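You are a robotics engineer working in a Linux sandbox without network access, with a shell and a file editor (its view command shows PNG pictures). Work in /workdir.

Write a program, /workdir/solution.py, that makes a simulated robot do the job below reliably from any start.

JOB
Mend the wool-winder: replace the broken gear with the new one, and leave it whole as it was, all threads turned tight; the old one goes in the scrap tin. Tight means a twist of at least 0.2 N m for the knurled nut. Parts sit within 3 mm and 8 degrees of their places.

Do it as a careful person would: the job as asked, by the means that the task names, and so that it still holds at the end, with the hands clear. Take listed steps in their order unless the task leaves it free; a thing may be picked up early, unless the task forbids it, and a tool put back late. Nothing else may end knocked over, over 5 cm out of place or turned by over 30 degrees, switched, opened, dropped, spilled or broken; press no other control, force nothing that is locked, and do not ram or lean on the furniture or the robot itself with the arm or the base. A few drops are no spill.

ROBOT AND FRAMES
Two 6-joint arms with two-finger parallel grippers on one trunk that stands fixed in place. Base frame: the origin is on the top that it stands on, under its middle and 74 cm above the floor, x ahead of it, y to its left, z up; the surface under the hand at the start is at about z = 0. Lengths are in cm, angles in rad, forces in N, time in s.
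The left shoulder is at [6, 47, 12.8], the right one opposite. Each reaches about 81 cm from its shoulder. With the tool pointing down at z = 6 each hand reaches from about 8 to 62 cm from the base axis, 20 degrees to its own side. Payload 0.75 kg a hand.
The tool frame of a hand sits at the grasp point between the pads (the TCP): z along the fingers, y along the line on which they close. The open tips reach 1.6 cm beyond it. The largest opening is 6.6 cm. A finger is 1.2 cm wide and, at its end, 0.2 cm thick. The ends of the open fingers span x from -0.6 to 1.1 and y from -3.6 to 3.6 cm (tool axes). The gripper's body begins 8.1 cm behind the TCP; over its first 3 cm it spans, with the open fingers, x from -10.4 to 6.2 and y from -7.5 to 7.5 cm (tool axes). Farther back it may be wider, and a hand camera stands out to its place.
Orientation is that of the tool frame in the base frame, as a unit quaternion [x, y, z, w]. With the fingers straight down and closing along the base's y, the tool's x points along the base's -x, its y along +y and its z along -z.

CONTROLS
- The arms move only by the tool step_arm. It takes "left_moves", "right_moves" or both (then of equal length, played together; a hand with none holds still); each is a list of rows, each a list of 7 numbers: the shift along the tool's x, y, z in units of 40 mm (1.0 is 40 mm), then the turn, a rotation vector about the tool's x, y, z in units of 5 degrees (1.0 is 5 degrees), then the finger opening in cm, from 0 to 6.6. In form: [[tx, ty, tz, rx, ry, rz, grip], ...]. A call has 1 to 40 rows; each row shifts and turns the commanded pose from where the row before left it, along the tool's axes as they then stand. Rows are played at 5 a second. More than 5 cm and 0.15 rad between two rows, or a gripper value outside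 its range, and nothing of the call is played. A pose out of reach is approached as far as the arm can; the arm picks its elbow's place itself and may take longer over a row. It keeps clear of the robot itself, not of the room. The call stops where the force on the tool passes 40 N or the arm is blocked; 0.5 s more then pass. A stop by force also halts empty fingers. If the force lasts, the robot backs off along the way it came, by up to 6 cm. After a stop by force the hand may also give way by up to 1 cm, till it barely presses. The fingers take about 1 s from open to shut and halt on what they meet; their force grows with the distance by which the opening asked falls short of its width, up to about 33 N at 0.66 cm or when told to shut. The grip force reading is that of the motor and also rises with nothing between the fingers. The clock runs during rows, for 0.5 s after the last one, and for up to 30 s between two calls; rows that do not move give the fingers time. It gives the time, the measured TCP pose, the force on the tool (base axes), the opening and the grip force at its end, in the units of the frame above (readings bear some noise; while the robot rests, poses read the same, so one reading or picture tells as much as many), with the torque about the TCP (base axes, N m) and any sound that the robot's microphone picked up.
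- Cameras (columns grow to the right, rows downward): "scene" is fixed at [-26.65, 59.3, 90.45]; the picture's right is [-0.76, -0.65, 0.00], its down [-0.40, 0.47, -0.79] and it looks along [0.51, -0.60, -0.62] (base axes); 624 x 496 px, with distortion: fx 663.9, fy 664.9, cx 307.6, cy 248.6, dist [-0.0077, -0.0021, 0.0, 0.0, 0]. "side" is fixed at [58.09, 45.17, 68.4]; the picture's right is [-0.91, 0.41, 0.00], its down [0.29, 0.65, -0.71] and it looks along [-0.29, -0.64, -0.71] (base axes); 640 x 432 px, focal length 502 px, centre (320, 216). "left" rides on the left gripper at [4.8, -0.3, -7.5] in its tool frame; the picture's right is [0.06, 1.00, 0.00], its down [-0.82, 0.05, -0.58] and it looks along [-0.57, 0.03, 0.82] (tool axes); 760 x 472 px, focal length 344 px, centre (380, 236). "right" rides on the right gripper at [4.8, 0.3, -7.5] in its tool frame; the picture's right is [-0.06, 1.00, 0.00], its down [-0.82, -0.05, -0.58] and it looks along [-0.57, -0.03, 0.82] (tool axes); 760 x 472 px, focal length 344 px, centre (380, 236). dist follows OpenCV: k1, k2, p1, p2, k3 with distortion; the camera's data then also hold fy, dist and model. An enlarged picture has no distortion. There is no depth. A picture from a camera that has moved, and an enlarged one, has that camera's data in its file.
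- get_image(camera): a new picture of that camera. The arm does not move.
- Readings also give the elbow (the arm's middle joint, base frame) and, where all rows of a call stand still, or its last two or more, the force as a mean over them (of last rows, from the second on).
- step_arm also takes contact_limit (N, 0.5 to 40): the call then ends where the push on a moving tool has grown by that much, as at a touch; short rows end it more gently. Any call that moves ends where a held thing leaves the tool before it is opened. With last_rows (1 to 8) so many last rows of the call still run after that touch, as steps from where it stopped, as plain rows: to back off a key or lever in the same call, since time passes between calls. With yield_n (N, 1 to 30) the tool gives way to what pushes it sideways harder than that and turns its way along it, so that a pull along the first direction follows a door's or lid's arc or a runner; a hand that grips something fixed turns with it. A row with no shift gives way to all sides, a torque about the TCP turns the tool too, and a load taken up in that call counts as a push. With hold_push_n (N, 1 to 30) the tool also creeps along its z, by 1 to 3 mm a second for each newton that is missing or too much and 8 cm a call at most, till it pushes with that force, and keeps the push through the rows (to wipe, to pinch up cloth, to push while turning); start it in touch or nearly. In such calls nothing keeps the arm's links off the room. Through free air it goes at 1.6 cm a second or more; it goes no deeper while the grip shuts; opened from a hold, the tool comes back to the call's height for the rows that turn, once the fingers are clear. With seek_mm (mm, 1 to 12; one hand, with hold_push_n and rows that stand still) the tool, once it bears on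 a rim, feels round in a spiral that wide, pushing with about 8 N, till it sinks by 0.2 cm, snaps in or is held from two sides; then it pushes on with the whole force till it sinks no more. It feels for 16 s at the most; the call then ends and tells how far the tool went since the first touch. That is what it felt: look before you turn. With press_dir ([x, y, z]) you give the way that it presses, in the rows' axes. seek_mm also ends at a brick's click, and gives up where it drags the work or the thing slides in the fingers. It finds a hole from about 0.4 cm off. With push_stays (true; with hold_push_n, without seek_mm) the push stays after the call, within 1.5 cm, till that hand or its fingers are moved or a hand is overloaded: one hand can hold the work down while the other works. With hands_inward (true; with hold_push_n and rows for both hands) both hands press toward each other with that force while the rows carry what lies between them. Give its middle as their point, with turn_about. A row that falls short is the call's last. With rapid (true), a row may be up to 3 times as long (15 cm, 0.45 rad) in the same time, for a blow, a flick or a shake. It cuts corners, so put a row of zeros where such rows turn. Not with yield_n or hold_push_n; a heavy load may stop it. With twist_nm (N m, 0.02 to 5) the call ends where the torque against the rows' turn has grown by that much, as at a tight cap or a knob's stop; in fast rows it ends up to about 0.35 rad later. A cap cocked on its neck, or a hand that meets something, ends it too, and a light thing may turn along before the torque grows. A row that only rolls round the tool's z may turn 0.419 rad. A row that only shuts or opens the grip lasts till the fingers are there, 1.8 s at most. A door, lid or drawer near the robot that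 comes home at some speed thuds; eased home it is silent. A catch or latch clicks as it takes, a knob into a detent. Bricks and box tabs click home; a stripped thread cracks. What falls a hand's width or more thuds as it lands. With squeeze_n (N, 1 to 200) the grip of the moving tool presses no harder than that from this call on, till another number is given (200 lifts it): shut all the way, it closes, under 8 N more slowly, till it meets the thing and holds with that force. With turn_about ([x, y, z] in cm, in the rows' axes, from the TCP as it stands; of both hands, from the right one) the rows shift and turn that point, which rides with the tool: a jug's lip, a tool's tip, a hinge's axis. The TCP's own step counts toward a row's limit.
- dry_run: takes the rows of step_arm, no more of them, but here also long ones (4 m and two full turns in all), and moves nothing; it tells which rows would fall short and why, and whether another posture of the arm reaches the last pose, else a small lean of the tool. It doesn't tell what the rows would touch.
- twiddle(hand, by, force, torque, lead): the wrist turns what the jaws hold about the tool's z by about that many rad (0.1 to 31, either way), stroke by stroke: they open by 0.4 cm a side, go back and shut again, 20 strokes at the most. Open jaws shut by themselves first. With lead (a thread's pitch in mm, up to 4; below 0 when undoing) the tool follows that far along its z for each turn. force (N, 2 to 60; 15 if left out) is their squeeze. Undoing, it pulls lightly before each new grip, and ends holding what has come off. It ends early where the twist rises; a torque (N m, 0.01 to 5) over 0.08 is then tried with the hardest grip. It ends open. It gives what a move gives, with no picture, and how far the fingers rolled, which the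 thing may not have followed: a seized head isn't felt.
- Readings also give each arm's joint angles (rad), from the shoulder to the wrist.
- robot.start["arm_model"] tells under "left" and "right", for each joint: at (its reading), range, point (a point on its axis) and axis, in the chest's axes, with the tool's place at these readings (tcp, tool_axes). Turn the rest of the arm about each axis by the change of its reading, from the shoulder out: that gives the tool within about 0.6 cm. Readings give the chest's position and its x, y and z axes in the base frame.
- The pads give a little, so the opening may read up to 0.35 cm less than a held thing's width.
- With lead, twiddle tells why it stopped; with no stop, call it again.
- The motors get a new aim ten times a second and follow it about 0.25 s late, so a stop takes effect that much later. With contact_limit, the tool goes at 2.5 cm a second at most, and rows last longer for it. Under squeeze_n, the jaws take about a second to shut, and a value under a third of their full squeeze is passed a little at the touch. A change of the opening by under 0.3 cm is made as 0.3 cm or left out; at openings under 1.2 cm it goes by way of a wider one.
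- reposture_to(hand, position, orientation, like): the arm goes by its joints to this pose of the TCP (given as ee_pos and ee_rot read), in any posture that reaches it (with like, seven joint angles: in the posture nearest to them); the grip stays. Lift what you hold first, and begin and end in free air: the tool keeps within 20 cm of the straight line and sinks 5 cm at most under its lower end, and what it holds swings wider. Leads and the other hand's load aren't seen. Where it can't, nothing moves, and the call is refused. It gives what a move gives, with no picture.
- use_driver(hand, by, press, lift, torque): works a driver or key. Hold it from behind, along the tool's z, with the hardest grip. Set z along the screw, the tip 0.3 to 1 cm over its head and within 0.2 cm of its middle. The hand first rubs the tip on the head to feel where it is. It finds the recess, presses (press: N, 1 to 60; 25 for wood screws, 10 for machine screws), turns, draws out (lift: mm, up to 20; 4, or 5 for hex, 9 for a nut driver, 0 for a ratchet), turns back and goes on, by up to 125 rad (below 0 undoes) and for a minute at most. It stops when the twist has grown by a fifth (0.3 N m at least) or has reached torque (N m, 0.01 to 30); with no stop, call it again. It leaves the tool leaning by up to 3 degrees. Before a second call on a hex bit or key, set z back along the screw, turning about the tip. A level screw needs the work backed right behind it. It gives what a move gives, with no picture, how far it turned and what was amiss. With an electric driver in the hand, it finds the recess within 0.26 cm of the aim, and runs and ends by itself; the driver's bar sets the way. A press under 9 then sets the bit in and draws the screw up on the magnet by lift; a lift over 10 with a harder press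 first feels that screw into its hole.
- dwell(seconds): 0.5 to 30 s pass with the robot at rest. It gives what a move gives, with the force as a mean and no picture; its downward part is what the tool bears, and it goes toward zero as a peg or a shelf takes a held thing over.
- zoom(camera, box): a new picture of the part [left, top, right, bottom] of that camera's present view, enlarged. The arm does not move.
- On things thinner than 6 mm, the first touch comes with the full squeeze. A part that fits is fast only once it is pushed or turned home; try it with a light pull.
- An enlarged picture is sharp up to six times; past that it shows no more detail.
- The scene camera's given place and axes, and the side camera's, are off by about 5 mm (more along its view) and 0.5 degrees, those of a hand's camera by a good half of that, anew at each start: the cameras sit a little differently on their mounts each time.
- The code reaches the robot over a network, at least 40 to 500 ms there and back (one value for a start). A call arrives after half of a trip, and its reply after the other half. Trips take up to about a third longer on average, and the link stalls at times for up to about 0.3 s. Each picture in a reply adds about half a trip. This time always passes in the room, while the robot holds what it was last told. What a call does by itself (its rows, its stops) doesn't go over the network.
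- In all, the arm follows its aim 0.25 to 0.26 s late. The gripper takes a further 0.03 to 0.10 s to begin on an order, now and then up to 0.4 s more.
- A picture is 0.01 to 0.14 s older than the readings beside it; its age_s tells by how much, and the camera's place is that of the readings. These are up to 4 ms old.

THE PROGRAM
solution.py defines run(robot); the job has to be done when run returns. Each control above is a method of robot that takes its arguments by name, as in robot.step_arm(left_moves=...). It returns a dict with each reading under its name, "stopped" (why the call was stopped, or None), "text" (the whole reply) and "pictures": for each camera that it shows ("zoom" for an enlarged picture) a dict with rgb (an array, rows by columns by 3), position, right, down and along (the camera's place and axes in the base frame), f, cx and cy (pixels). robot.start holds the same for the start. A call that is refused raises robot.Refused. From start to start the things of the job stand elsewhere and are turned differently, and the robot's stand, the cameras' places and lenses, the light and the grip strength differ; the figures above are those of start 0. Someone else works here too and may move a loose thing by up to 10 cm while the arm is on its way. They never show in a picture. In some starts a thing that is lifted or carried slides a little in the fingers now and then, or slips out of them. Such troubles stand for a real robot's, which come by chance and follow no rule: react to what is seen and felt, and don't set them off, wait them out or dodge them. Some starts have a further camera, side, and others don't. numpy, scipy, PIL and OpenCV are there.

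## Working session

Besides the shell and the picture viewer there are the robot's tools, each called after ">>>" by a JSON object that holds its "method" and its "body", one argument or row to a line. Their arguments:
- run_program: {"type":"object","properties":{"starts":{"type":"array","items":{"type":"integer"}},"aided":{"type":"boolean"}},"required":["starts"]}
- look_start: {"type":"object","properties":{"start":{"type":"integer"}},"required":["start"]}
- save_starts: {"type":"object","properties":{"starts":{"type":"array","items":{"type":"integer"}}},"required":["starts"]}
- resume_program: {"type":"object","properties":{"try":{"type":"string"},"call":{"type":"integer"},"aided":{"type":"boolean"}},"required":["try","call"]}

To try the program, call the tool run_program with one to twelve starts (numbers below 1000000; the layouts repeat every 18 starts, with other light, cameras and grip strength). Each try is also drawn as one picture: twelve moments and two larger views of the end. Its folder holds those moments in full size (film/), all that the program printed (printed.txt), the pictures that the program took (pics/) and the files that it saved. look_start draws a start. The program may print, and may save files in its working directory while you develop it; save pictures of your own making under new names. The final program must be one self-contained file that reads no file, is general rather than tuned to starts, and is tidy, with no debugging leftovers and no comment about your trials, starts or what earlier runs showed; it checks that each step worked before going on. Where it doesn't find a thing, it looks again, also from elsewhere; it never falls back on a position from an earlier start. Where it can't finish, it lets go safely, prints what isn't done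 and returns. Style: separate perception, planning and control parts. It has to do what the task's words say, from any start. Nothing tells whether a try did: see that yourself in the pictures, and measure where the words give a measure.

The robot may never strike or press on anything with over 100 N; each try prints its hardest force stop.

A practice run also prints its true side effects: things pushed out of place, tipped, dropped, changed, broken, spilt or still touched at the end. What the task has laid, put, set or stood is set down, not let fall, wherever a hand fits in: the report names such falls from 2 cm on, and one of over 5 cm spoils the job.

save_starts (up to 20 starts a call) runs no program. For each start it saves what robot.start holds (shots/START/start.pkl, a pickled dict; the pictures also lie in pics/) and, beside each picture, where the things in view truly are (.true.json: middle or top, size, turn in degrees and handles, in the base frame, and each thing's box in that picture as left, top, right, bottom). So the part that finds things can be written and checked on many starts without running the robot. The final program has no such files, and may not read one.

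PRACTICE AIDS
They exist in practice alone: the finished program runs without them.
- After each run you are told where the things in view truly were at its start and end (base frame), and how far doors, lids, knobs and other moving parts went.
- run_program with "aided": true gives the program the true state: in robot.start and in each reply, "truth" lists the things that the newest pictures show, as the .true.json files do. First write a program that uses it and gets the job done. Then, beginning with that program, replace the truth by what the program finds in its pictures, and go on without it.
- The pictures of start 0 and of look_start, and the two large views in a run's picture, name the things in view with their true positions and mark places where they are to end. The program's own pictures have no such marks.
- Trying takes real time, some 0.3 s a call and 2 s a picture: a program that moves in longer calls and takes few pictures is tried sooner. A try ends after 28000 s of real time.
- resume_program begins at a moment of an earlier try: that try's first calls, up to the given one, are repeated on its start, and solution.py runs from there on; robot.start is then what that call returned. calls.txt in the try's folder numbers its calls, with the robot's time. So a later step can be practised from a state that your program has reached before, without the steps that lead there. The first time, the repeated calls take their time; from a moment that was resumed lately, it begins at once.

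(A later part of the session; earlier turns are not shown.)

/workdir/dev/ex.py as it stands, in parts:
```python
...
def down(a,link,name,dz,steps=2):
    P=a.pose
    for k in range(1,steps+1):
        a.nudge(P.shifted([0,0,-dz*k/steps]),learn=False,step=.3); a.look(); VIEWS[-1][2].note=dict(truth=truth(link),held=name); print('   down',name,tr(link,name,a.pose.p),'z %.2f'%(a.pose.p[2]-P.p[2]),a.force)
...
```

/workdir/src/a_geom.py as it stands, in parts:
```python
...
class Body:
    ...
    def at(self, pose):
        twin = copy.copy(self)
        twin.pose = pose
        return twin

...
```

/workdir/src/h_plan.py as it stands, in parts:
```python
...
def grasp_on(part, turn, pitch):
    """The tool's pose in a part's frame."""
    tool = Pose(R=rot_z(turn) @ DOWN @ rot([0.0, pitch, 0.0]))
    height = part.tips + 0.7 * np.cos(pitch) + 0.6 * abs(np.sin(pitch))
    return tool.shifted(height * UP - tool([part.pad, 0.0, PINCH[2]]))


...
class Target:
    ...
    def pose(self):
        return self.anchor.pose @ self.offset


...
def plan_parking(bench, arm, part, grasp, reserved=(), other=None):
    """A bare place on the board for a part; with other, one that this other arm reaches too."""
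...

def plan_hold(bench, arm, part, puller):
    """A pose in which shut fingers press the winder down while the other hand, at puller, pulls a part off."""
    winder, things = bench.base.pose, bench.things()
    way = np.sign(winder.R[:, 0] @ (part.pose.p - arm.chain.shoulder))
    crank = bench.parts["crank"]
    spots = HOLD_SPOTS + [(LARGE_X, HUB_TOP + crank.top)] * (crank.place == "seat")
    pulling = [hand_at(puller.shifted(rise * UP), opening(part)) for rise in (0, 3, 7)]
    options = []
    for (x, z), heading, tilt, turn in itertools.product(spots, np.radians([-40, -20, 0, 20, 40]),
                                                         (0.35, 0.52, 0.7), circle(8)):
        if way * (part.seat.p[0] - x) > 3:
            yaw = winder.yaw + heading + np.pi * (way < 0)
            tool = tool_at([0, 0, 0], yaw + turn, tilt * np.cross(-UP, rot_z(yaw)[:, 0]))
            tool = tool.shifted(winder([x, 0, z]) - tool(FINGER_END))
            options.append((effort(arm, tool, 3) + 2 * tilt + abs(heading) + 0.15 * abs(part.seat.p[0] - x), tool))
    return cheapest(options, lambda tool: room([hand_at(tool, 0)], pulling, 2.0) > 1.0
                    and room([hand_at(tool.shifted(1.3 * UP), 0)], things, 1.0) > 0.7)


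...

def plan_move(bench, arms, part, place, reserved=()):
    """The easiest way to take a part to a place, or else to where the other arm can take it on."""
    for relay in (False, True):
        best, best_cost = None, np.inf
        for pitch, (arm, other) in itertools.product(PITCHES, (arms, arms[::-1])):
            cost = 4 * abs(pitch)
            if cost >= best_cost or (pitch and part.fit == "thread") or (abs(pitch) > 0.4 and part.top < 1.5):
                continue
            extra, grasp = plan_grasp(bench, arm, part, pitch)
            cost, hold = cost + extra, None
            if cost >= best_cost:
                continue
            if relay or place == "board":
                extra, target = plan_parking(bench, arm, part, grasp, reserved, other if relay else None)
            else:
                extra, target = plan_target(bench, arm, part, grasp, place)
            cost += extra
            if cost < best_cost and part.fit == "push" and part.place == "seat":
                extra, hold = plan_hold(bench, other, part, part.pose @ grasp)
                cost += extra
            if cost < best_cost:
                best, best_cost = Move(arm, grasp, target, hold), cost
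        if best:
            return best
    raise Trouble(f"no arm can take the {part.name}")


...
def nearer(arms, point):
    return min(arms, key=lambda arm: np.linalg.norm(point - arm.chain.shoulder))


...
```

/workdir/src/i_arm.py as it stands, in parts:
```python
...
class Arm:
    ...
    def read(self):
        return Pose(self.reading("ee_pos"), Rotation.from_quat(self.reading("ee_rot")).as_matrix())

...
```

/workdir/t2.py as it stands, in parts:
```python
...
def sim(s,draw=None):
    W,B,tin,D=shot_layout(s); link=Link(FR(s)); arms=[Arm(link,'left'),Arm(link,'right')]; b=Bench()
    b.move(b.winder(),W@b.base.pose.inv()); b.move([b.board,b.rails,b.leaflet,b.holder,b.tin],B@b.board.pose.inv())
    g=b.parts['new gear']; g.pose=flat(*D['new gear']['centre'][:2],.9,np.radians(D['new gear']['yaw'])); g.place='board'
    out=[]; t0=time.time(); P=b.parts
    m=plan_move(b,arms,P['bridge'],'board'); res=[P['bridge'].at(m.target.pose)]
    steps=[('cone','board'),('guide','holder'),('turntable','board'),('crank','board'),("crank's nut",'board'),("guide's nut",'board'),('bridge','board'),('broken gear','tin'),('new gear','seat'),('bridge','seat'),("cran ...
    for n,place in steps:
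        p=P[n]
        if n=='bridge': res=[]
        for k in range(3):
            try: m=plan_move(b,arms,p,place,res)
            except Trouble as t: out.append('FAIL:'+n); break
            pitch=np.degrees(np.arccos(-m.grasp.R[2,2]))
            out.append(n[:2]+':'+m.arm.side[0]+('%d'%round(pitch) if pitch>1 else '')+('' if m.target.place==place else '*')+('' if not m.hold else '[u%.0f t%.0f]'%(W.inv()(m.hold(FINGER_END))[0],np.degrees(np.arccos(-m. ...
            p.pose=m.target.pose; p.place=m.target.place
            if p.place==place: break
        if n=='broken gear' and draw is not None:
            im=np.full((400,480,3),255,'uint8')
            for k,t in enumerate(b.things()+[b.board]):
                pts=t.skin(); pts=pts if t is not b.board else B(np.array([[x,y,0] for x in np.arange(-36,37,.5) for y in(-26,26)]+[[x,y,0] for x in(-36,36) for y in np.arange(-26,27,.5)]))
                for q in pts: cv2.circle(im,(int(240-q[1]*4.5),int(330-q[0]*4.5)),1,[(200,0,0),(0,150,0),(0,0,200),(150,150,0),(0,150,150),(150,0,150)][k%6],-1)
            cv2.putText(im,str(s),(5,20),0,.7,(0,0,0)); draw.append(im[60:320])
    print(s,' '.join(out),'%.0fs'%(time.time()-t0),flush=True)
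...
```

```bash
cd /workdir && python3 - <<'E'
s=open('src/h_plan.py').read()
s=s.replace('''def plan_hold(''','''def keep_free(bench, arms):
    """The room that small parts must leave on the board while the bridge has yet to be put down."""
    bridge = bench.parts["bridge"]
    if bridge.place != "seat" or bench.parts["new gear"].place == "seat":
        return []
    _, target = plan_parking(bench, nearer(arms, bridge.pose.p), bridge, grasp_on(bridge, 0.0, 0.0))
    return [bridge.at(target.pose)] if target else []


def plan_hold(''')
s=s.replace('''def plan_move(bench, arms, part, place, reserved=()):
    """The easiest way to take a part to a place, or else to where the other arm can take it on."""
''','''def plan_move(bench, arms, part, place):
    """The easiest way to take a part to a place, or else to where the other arm can take it on."""
    reserved = [] if part.name == "bridge" else keep_free(bench, arms)
''')
open('src/h_plan.py','w').write(s)
s=open('t2.py').read()
s=s.replace("    m=plan_move(b,arms,P['bridge'],'board'); res=[P['bridge'].at(m.target.pose)]\n","").replace("        if n=='bridge': res=[]\n","").replace(",place,res)",",place)")
open('t2.py','w').write(s)
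E
timeout 560 python3 t2.py
```

```text
0 co:r gu:r tu:r23[u-7 t30] cr:l11[u9 t20] cr:l gu:r br:r br:r* br:r11* br:r11* ne:r br:r cr:l gu:r gu:r cr:l11 tu:r co:r 23s
1 co:r gu:r tu:r23[u-7 t40] cr:l34[u-4 t40] cr:r gu:r br:r br:r* br:l ne:r br:r cr:r gu:r gu:r cr:r11 tu:r co:r 19s
2 co:r gu:r tu:r23[u-7 t30] cr:l[u9 t30] FAIL:crank's nut gu:r br:r br:l ne:r br:r cr:l gu:r gu:r cr:l tu:r co:r 31s
3 co:l gu:r11 tu:r34[u-7 t20] cr:l[u9 t30] cr:l gu:l br:l br:l ne:l23 br:l cr:l gu:l gu:r11 cr:l tu:l34 co:l 19s
4 co:r gu:r tu:r23[u-7 t30] cr:l11[u9 t20] cr:l gu:r br:r br:r11* br:l ne:r br:r cr:l gu:r gu:r cr:l11 tu:r co:r 26s
5 co:r gu:r tu:r23[u-7 t30] cr:l11[u9 t20] cr:l gu:r br:r br:r11* br:l ne:r br:r cr:l gu:r gu:r cr:l11 tu:r co:r 23s
6 co:r gu:r tu:r23[u-7 t30] cr:l[u9 t30] cr:l gu:r br:r br:l11 ne:r br:r cr:l gu:r gu:r cr:l tu:r co:r 29s
7 co:r gu:r tu:l34[u9 t30] cr:l11[u9 t20] cr:l gu:r br:r br:r* br:l11 ne:r br:r cr:l gu:r gu:r cr:l11 tu:r23 co:r 25s
8 co:r gu:r tu:r23[u-7 t20] cr:l[u9 t30] cr:l gu:r br:r br:l ne:r br:r cr:l gu:r gu:r cr:l tu:r co:r 30s
9 co:r gu:r tu:l23[u11 t30] cr:l[u9 t30] cr:l gu:r br:r br:l ne:r br:r cr:l gu:r gu:r cr:l tu:l11 co:r 26s
10 co:r gu:r tu:r23[u-7 t20] cr:l[u9 t30] FAIL:crank's nut gu:r br:r br:l ne:r br:r cr:l gu:r gu:r cr:l tu:r co:r 30s
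11 co:r gu:r tu:l23[u11 t30] cr:l[u9 t30] cr:l gu:r br:r br:l ne:r br:r cr:l gu:r gu:r cr:l tu:l11 co:r 28s
12 co:r gu:r tu:l23[u11 t40] cr:l[u9 t30] cr:l gu:r br:r br:l ne:r br:r cr:l gu:r gu:r cr:l tu:l11 co:r 28s
13 co:r gu:r tu:l11[u11 t40] cr:l[u9 t30] cr:l gu:r br:r br:l ne:r br:r cr:l gu:r gu:r cr:l tu:l11 co:r 24s
14 co:r gu:r tu:r23[u-7 t30] cr:l[u9 t30] cr:l gu:r br:r br:l ne:r br:r cr:l gu:r gu:r cr:l tu:r co:r 29s
15 co:r gu:r tu:l11[u11 t40] cr:l[u9 t30] cr:l gu:r br:r br:l ne:l br:r cr:l gu:r gu:r cr:l tu:l co:r 29s
16 co:r gu:r tu:l23[u11 t40] cr:l[u9 t30] cr:l gu:r br:r br:l11 ne:r br:r cr:l gu:r gu:r cr:l tu:l23 co:r 27s
17 co:r gu:r tu:l23[u11 t30] cr:l[u9 t30] cr:l gu:r br:r br:l11 ne:r br:r cr:l gu:r gu:r cr:l tu:l23 co:r 24s
```

View /workdir/v/a.png

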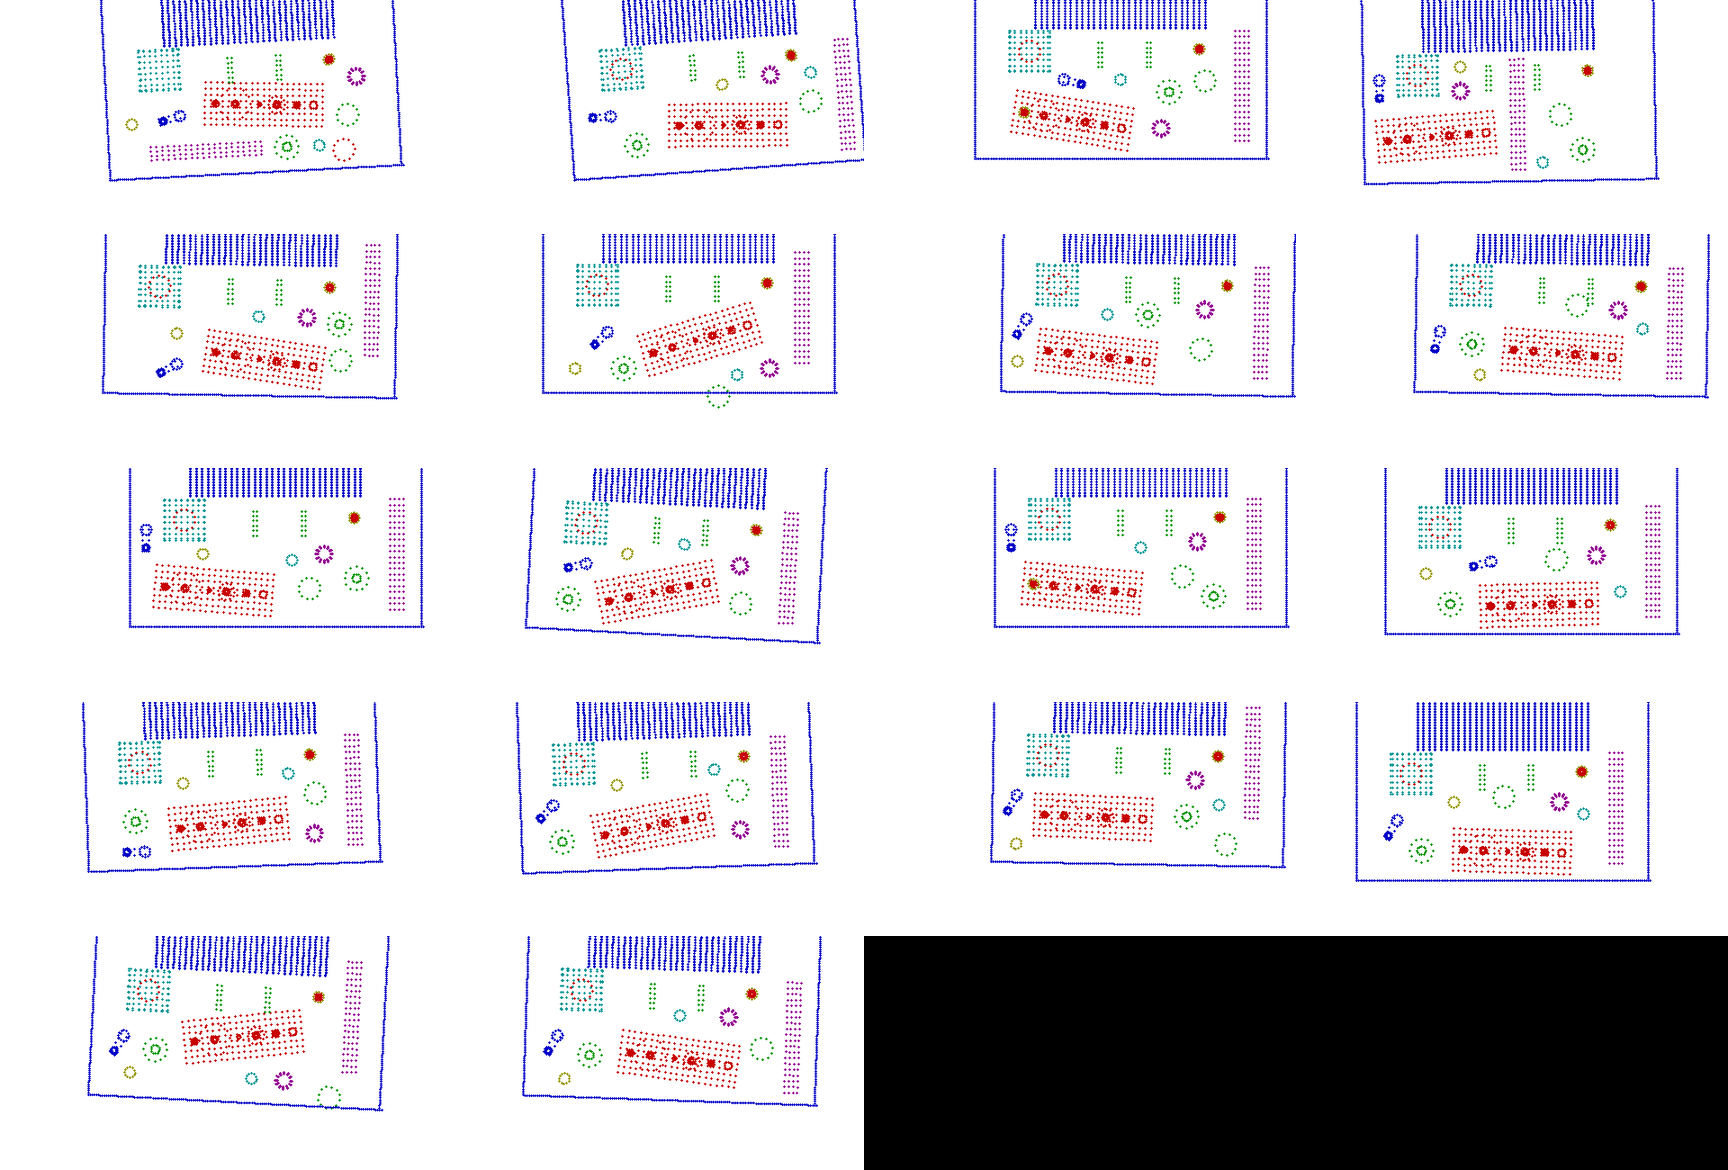

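```bash
cd /workdir && ls -la src dev && wc -l src/*.py && cat build.sh
```

```text
dev:
total 40
drwxr-xr-x  2 agent agent 4096 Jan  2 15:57 .
drwxr-xr-x 11 agent agent 4096 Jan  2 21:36 ..
-rw-r--r--  1 agent agent 1390 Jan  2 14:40 e1.py
-rw-r--r--  1 agent agent 8969 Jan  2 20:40 e2.py
-rw-r--r--  1 agent agent  642 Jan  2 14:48 e3.py
-rw-r--r--  1 agent agent 6728 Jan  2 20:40 ex.py
-rw-r--r--  1 agent agent 3319 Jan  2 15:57 hooks.py

src:
total 92
drwxr-xr-x  2 agent agent  4096 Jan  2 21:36 .
drwxr-xr-x 11 agent agent  4096 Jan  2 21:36 ..
-rw-r--r--  1 agent agent  8560 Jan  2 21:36 a_geom.py
-rw-r--r--  1 agent agent  6147 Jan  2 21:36 b_model.py
-rw-r--r--  1 agent agent 14121 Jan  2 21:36 c_view.py
-rw-r--r--  1 agent agent  2341 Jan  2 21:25 d_fingers.py
-rw-r--r--  1 agent agent  8612 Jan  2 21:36 e_bench.py
-rw-r--r--  1 agent agent  4722 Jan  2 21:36 g_chain.py
-rw-r--r--  1 agent agent 11239 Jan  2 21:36 h_plan.py
-rw-r--r--  1 agent agent  9943 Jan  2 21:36 i_arm.py
  216 src/a_geom.py
  110 src/b_model.py
  263 src/c_view.py
   52 src/d_fingers.py
  182 src/e_bench.py
  106 src/g_chain.py
  231 src/h_plan.py
  217 src/i_arm.py
 1377 total
#!/bin/bash
cd /workdir
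if [ -n "$1" ]; then cat src/[a-x]_*.py dev/hooks.py "$1" > solution.py; else cat src/[a-z]_*.py > solution.py; fi
python3 -m py_compile solution.py
```

```bash
cd /workdir && cat src/a_geom.py src/b_model.py
```

```text
import copy
import functools
import itertools

import cv2
import numpy as np
from scipy.spatial import cKDTree
from scipy.spatial.transform import Rotation

# ======================================================================================
# Geometry: rigid frames and simple convex solids (lengths in cm, angles in rad)
# ======================================================================================

UP = np.array([0.0, 0.0, 1.0])


def unit(v):
    v = np.asarray(v, float)
    return v / np.maximum(np.linalg.norm(v, axis=-1, keepdims=True), 1e-12)


def rot(vector):
    return cv2.Rodrigues(np.array(vector, float))[0]


def rot_z(angle):
    return rot([0.0, 0.0, angle])


def rotvec(matrix):
    return Rotation.from_matrix(matrix).as_rotvec()


def wrap(angle, period=2 * np.pi):
    return (angle + period / 2) % period - period / 2


def circle(count):
    return np.arange(count) * 2 * np.pi / count


class Pose:
    """A rigid frame: x_outer = R @ x_inner + p."""

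    def __init__(self, p=(0.0, 0.0, 0.0), R=None):
        self.p = np.array(p, float)
        self.R = np.eye(3) if R is None else np.array(R, float)

    def __matmul__(self, other):
        return Pose(self.R @ other.p + self.p, self.R @ other.R)

    def __call__(self, points):
        return np.asarray(points, float) @ self.R.T + self.p

    def inv(self):
        return Pose(-self.R.T @ self.p, self.R.T)

    def shifted(self, shift):
        return Pose(self.p + shift, self.R)

    def turned(self, vector, pivot):
        turn = rot(vector)
        return Pose(pivot + turn @ (self.p - pivot), turn @ self.R)

    @property
    def yaw(self):
        return np.arctan2(self.R[1, 0] - self.R[0, 1], self.R[0, 0] + self.R[1, 1])

    @property
    def lean(self):
        return np.arccos(np.clip(self.R[2, 2], -1, 1))


def flat(x, y, z, yaw=0.0):
    return Pose([x, y, z], rot_z(yaw))


def rim_outline(eye, core, tangent, face_a, face_b, radius):
    """Where an edge between two faces, rounded by radius, forms the outline seen from eye."""
    sight = core - eye
    keep = np.sum(face_a * sight, 1) * np.sum(face_b * sight, 1) < 0
    out = unit(np.cross(tangent, sight))
    out *= np.sign(np.sum(out * (face_a + face_b), 1))[:, None]
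    return (core + radius * out)[keep], out[keep]


class Round:
    """An upright cylinder or cone. Solids without colour or edges hide things, but their outline is not used."""

    def __init__(self, colour, z0, z1, r0, r1=None, at=(0.0, 0.0), bevel=0.0, edges=True):
        self.colour, self.z0, self.z1, self.bevel, self.edges = colour, z0, z1, bevel, edges
        self.r0, self.r1 = r0, r0 if r1 is None else r1
        self.at = np.array([at[0], at[1], 0.0])
        self.slope = (self.r1 - self.r0) / (z1 - z0)

    def outline(self, eye, spacing):
        count = int(np.clip(2 * np.pi * max(self.r0, self.r1) / spacing, 24, 120))
        angle = circle(count)
        radial = np.c_[np.cos(angle), np.sin(angle), 0 * angle]
        tangent, side = np.cross(UP, radial), unit(radial - self.slope * UP)
        found = []
        for z, r, way in ((self.z0, self.r0, -1), (self.z1, self.r1, 1)):
            core = self.at + (r - self.bevel) * radial + (z - way * self.bevel) * UP
            found.append(rim_outline(eye, core, tangent, side, 0 * side + way * UP, self.bevel))
        offset = eye - self.at
        ratio = (self.r0 + self.slope * (eye[2] - self.z0)) / max(np.hypot(*offset[:2]), 1e-6)
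        heights = np.arange(self.z0 + spacing / 2 + self.bevel, self.z1 - self.bevel, spacing)
        if abs(ratio) < 1 and len(heights):
            for way in (-1, 1):
                a = np.arctan2(offset[1], offset[0]) + way * np.arccos(ratio)
                radial = np.array([np.cos(a), np.sin(a), 0.0])
                radii = self.r0 + self.slope * (heights - self.z0)
                points = self.at + np.outer(radii, radial) + np.outer(heights, UP)
                found.append((points, 0 * points + unit(radial - self.slope * UP)))
        return [np.vstack(part) for part in zip(*found)]

    def hit(self, eye, rays):
        """Distance along each ray to this solid, or infinity."""
        o = eye - self.at
        r_eye, r_ray = self.r0 + self.slope * (o[2] - self.z0), self.slope * rays[:, 2]
        a = rays[:, 0] ** 2 + rays[:, 1] ** 2 - r_ray ** 2
        b = rays[:, :2] @ o[:2] - r_eye * r_ray
        root = b * b - a * (o[:2] @ o[:2] - r_eye ** 2)
        with np.errstate(all="ignore"):
            t = (-b - np.sqrt(root)) / a
            z = o[2] + t * rays[:, 2]
            best = np.where((z >= self.z0) & (z <= self.z1) & (t > 0), t, np.inf)
            for z, r in ((self.z0, self.r0), (self.z1, self.r1)):
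                t = (z - o[2]) / rays[:, 2]
                inside = np.hypot(o[0] + t * rays[:, 0], o[1] + t * rays[:, 1]) <= r
                best = np.where(inside & (t > 0), np.minimum(best, t), best)
        return best

    def distance(self, points):
        x, y, z = (points - self.at).T
        out = np.hypot(x, y) - self.r0 - self.slope * (np.clip(z, self.z0, self.z1) - self.z0)
        beyond = np.maximum(self.z0 - z, z - self.z1)
        return np.hypot(np.maximum(out, 0), np.maximum(beyond, 0)) + np.minimum(np.maximum(out, beyond), 0)

    def skin(self):
        angle, z = np.meshgrid(circle(12), np.linspace(self.z0, self.z1, int(self.z1 - self.z0) + 2))
        r = self.r0 + self.slope * (z - self.z0)
        return self.at + np.stack([r * np.cos(angle), r * np.sin(angle), z], -1).reshape(-1, 3)


class Spot(Round):
    """A level disc on top of another solid, such as the mouth of a hole."""

    def __init__(self, colour, z, r, at=(0.0, 0.0), edges=True):
        super().__init__(colour, z, z + 0.004, r, at=at, edges=edges)


class Block:
    """A box along the axes of its body."""

    def __init__(self, colour, low, high, bevel=0.0, edges=True):
        self.colour, self.bevel, self.edges = colour, bevel, edges
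        self.low, self.high = np.array(low, float), np.array(high, float)

    def outline(self, eye, spacing):
        axes, ends = np.eye(3), (self.low + self.bevel, self.high - self.bevel)
        found = []
        for along in range(3):
            i, j = (along + 1) % 3, (along + 2) % 3
            steps = np.arange(ends[0][along] + spacing / 2, ends[1][along], spacing)
            for end_i in (0, 1):
                for end_j in (0, 1):
                    core = np.outer(steps, axes[along]) + ends[end_i][i] * axes[i] + ends[end_j][j] * axes[j]
                    found.append(rim_outline(eye, core, 0 * core + axes[along], 0 * core + (2 * end_i - 1) * axes[i],
                                             0 * core + (2 * end_j - 1) * axes[j], self.bevel))
        return [np.vstack(part) for part in zip(*found)]

    def hit(self, eye, rays):
        with np.errstate(all="ignore"):
            a, b = (self.low - eye) / rays, (self.high - eye) / rays
        enter, leave = np.minimum(a, b).max(1), np.maximum(a, b).min(1)
        return np.where((enter <= leave) & (enter > 0), enter, np.inf)

    def distance(self, points):
        out = np.maximum(self.low - points, points - self.high)
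        return np.linalg.norm(np.maximum(out, 0), axis=1) + np.minimum(out.max(1), 0)

    def skin(self):
        steps = [np.linspace(a, b, int((b - a) / 1.5) + 2) for a, b in zip(self.low, self.high)]
        points = np.stack(np.meshgrid(*steps), -1).reshape(-1, 3)
        return points[self.distance(points) > -1e-6]


class Body:
    """Solids that move together."""

    def __init__(self, solids, pose=None):
        self.solids, self.pose = list(solids), pose or Pose()
        self.bulk = [solid for solid in self.solids if not isinstance(solid, Spot)]
        self.points = np.vstack([solid.skin() for solid in self.bulk])
        self.middle = (self.points.min(0) + self.points.max(0)) / 2
        self.radius = np.linalg.norm(self.points - self.middle, axis=1).max()

    def at(self, pose):
        twin = copy.copy(self)
        twin.pose = pose
        return twin

    def skin(self):
        return self.pose(self.points)

    def distance(self, points):
        local = self.pose.inv()(points)
        return np.min([solid.distance(local) for solid in self.bulk], 0)

    def nearest(self, points, limit):
        """The least distance of any of the points, or limit if that is less."""
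        points = points[np.linalg.norm(points - self.pose(self.middle), axis=1) < self.radius + limit]
        return min(limit, self.distance(points).min()) if len(points) else limit


# ======================================================================================
# The things on the bench. The winder's frame has x along its base towards the yarn
# guide and z up from the table; each part's frame is at the foot of its own axis.
# ======================================================================================

BOARD_Z, BASE_TOP, GEAR_Z, GEAR_TOP, BRIDGE_TOP, HUB_TOP = 0.9, 2.5, 2.7, 3.9, 5.0, 6.7
NUT_X, LARGE_X, IDLER_X, SMALL_X, GUIDE_X, BRIDGE_X = (-12.0, 8.11), -7.11, -1.06, 3.19, 12.31, 0.1
NUT_FREE = 0.57          # how far above its seat a nut rests when it is off the thread
TIN_AT, TIN_FLOOR, HOLDER_AT = (-22.5, 0.5), 0.4, (19.5, 1.0)


class Teeth:
    """The ring of teeth round a gear's top face."""

    def __init__(self, count, x, z):
        self.count, self.centre = count, np.array([x, 0.0, z])
        self.root, self.tip = 0.15 * count - 0.39, 0.15 * count + 0.25
        self.pitch = 2 * np.pi / count

    def solids(self, colour):
        x, _, z = self.centre
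        return [Round("any", z - 1.2, z - 0.01, self.tip, at=(x, 0), edges=False), Spot(colour, z, self.root, (x, 0))]


IDLER_TEETH, LARGE_TEETH, SMALL_TEETH = Teeth(16, 0, 1.2), Teeth(24, LARGE_X, GEAR_TOP), Teeth(12, SMALL_X, GEAR_TOP)


def hub_solids(teeth):
    at = teeth.centre[:2]
    return [Round("slate", GEAR_TOP, 6.6, 0.89, at=at, bevel=0.2), Round("steel", 6.6, 7.85, 0.5, at=at, bevel=0.4)]


def base_solids():
    solids = [Block("green", (-14.5, -5.2, 1.5), (14.5, 5.2, BASE_TOP), bevel=0.45),
              Round("post", BASE_TOP, 4.2, 0.89, at=(GUIDE_X, 0)), Spot("hole", 4.2, 0.43, (GUIDE_X, 0)),
              Round("any", BASE_TOP, 4.9, 0.38, at=(IDLER_X, 0), edges=False)]
    for x in NUT_X:
        solids += [Round("post", BASE_TOP, 4.2, 0.79, at=(x, 0)), Round("steel", 4.2, 6.06, 0.3, at=(x, 0), bevel=0.1)]
    for teeth in (LARGE_TEETH, SMALL_TEETH):
        solids += teeth.solids("slate") + hub_solids(teeth)
    return solids


def tin_solids():
    solids = [Block("any", (-5, -5, 0), (5, 5, TIN_FLOOR), edges=False)]
    for way in (-1, 1):
        for order in (1, -1):
            for colour, half, z0, z1 in (("any", 5.0, 0.0, 2.7), ("steel", 3.6, 2.7, 2.8)):
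                corners = np.sort([(way * 4.7, -half)[::order], (way * 5.0, half)[::order]], 0)
                solids.append(Block(colour, (*corners[0], z0), (*corners[1], z1), edges=colour == "steel"))
    return solids


BOARD = [Block("board", (-35.2, -25.2, BOARD_Z - 0.01), (35.2, 25.2, BOARD_Z)),
         Block("wood", (-36.0, -26.0, 0), (36.0, 26.0, BOARD_Z - 0.01), edges=False)]
RAILS = [Block("wood", (at - 0.5, -3.4, BOARD_Z), (at + 0.5, 2.6, BOARD_Z + 1)) for at in (-5, 7)]
LEAFLET = [Block("white", (-21.0, 0.0, -0.2), (21.0, 30.0, 0.0))]
LEAFLET_AT = Pose([0.0, 6.3, BOARD_Z], rot([1.08, 0.0, 0.0]))
HOLDER = [Round("wood", 0.0, 2.4, 1.3), Spot("hole", 2.4, 0.43)]
HOLDER_SEAT = 0.4


class Part(Body):
    """A part of the winder, with the measures for taking it and for putting it on its seat."""

    def __init__(self, name, solids, seat, entry, width, tips, top, clear=None, sides=24, pad=0.3, squeeze=200,
                 fit="loose", teeth=None):
        super().__init__(solids)
        self.name, self.fit, self.teeth = name, fit, teeth
        self.seat = Pose([seat[0], 0.0, seat[1]])
        self.entry = entry                # height above the seat at which it meets what it slides onto
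        self.clear = clear or entry       # height above the seat at which it may move sideways
        self.width, self.squeeze = width, squeeze
        self.tips, self.top = tips, top   # heights of the finger tips in the grip, and of what they pass on the way
        self.pad = pad                    # where its axis lies along the tool's x
        self.sides = sides                # the number of equal turns about its axis that leave it the same
        self.span = np.abs(self.points[:, 1]).max()
        self.place = "seat"               # or "board", "hand", "holder", "tin", or None while it is lost


def make_parts():
    def gear(name, colour):
        return Part(name, IDLER_TEETH.solids(colour) + [Spot("hole", 1.205, 0.43)], (IDLER_X, GEAR_Z), entry=2.2,
                    clear=5.2, width=5.25, tips=0.2, top=1.2, sides=16, squeeze=20, teeth=IDLER_TEETH)

    def nut(name, x):
        return Part(name, [Round("brass", 0, 1.29, 1.3), Spot("hole", 1.29, 0.32)], (x, BRIDGE_TOP), entry=1.06,
                    width=2.5, tips=0.25, top=1.3, pad=0.0, fit="thread")

    holes = [(IDLER_X, 0.47), (GUIDE_X, 0.45), (LARGE_X, 0.97), (SMALL_X, 0.97)] + [(x, 0.38) for x in NUT_X]
    bridge = [Block("cream", (-13.6, -1.6, 0), (13.6, 1.6, 0.8))]
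    bridge += [Spot("hole", 0.8, r, (x - BRIDGE_X, 0)) for x, r in holes]
    guide = [Round("any", 0, 2.0, 0.39, edges=False), Round("steel", 2.0, 2.32, 0.78), Round("steel", 2.32, 5.97, 0.39),
             Round("blue", 5.97, 6.3, 0.87), Round("blue", 6.3, 7.0, 0.6, edges=False),
             Round("blue", 7.0, 8.6, 0.86, bevel=0.2)]
    crank = [Round("red", 0, 2.0, 1.3, bevel=0.2), Block("red", (-5.17, -0.74, 0), (0, 0.74, 0.8), bevel=0.12),
             Round("wood", 0.8, 2.6, 0.6, 0.91, at=(-4.4, 0)), Round("wood", 2.2, 3.6, 0.91, at=(-4.4, 0), bevel=0.43)]
    parts = [
        Part("cone", [Round("orange", 0, 6.97, 2.105, 1.56), Spot("hole", 6.97, 1.16)], (SMALL_X, 7.7), entry=3.0,
             width=3.55, tips=3.7, top=7.0, squeeze=15),
        Part("guide", guide, (GUIDE_X, 3.0), entry=2.0, width=1.65, tips=7.1, top=8.6),
        Part("turntable", [Round("cream", 0, 1.0, 2.9), Round("cream", 1.0, 4.0, 1.05, bevel=0.3)], (SMALL_X, HUB_TOP),
             entry=1.15, width=2.05, tips=1.6, top=4.0, fit="push"),
        Part("crank", crank, (LARGE_X, HUB_TOP), entry=1.15, width=2.5, tips=0.25, top=2.0, sides=1, fit="push"),
        nut("crank's nut", NUT_X[0]), nut("guide's nut", NUT_X[1]),
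        Part("bridge", bridge, (BRIDGE_X, 4.2), entry=2.5, clear=3.7, width=3.15, tips=0.1, top=0.8, sides=1),
        gear("broken gear", "yellow"), gear("new gear", "white")]
    return {part.name: part for part in parts}
```

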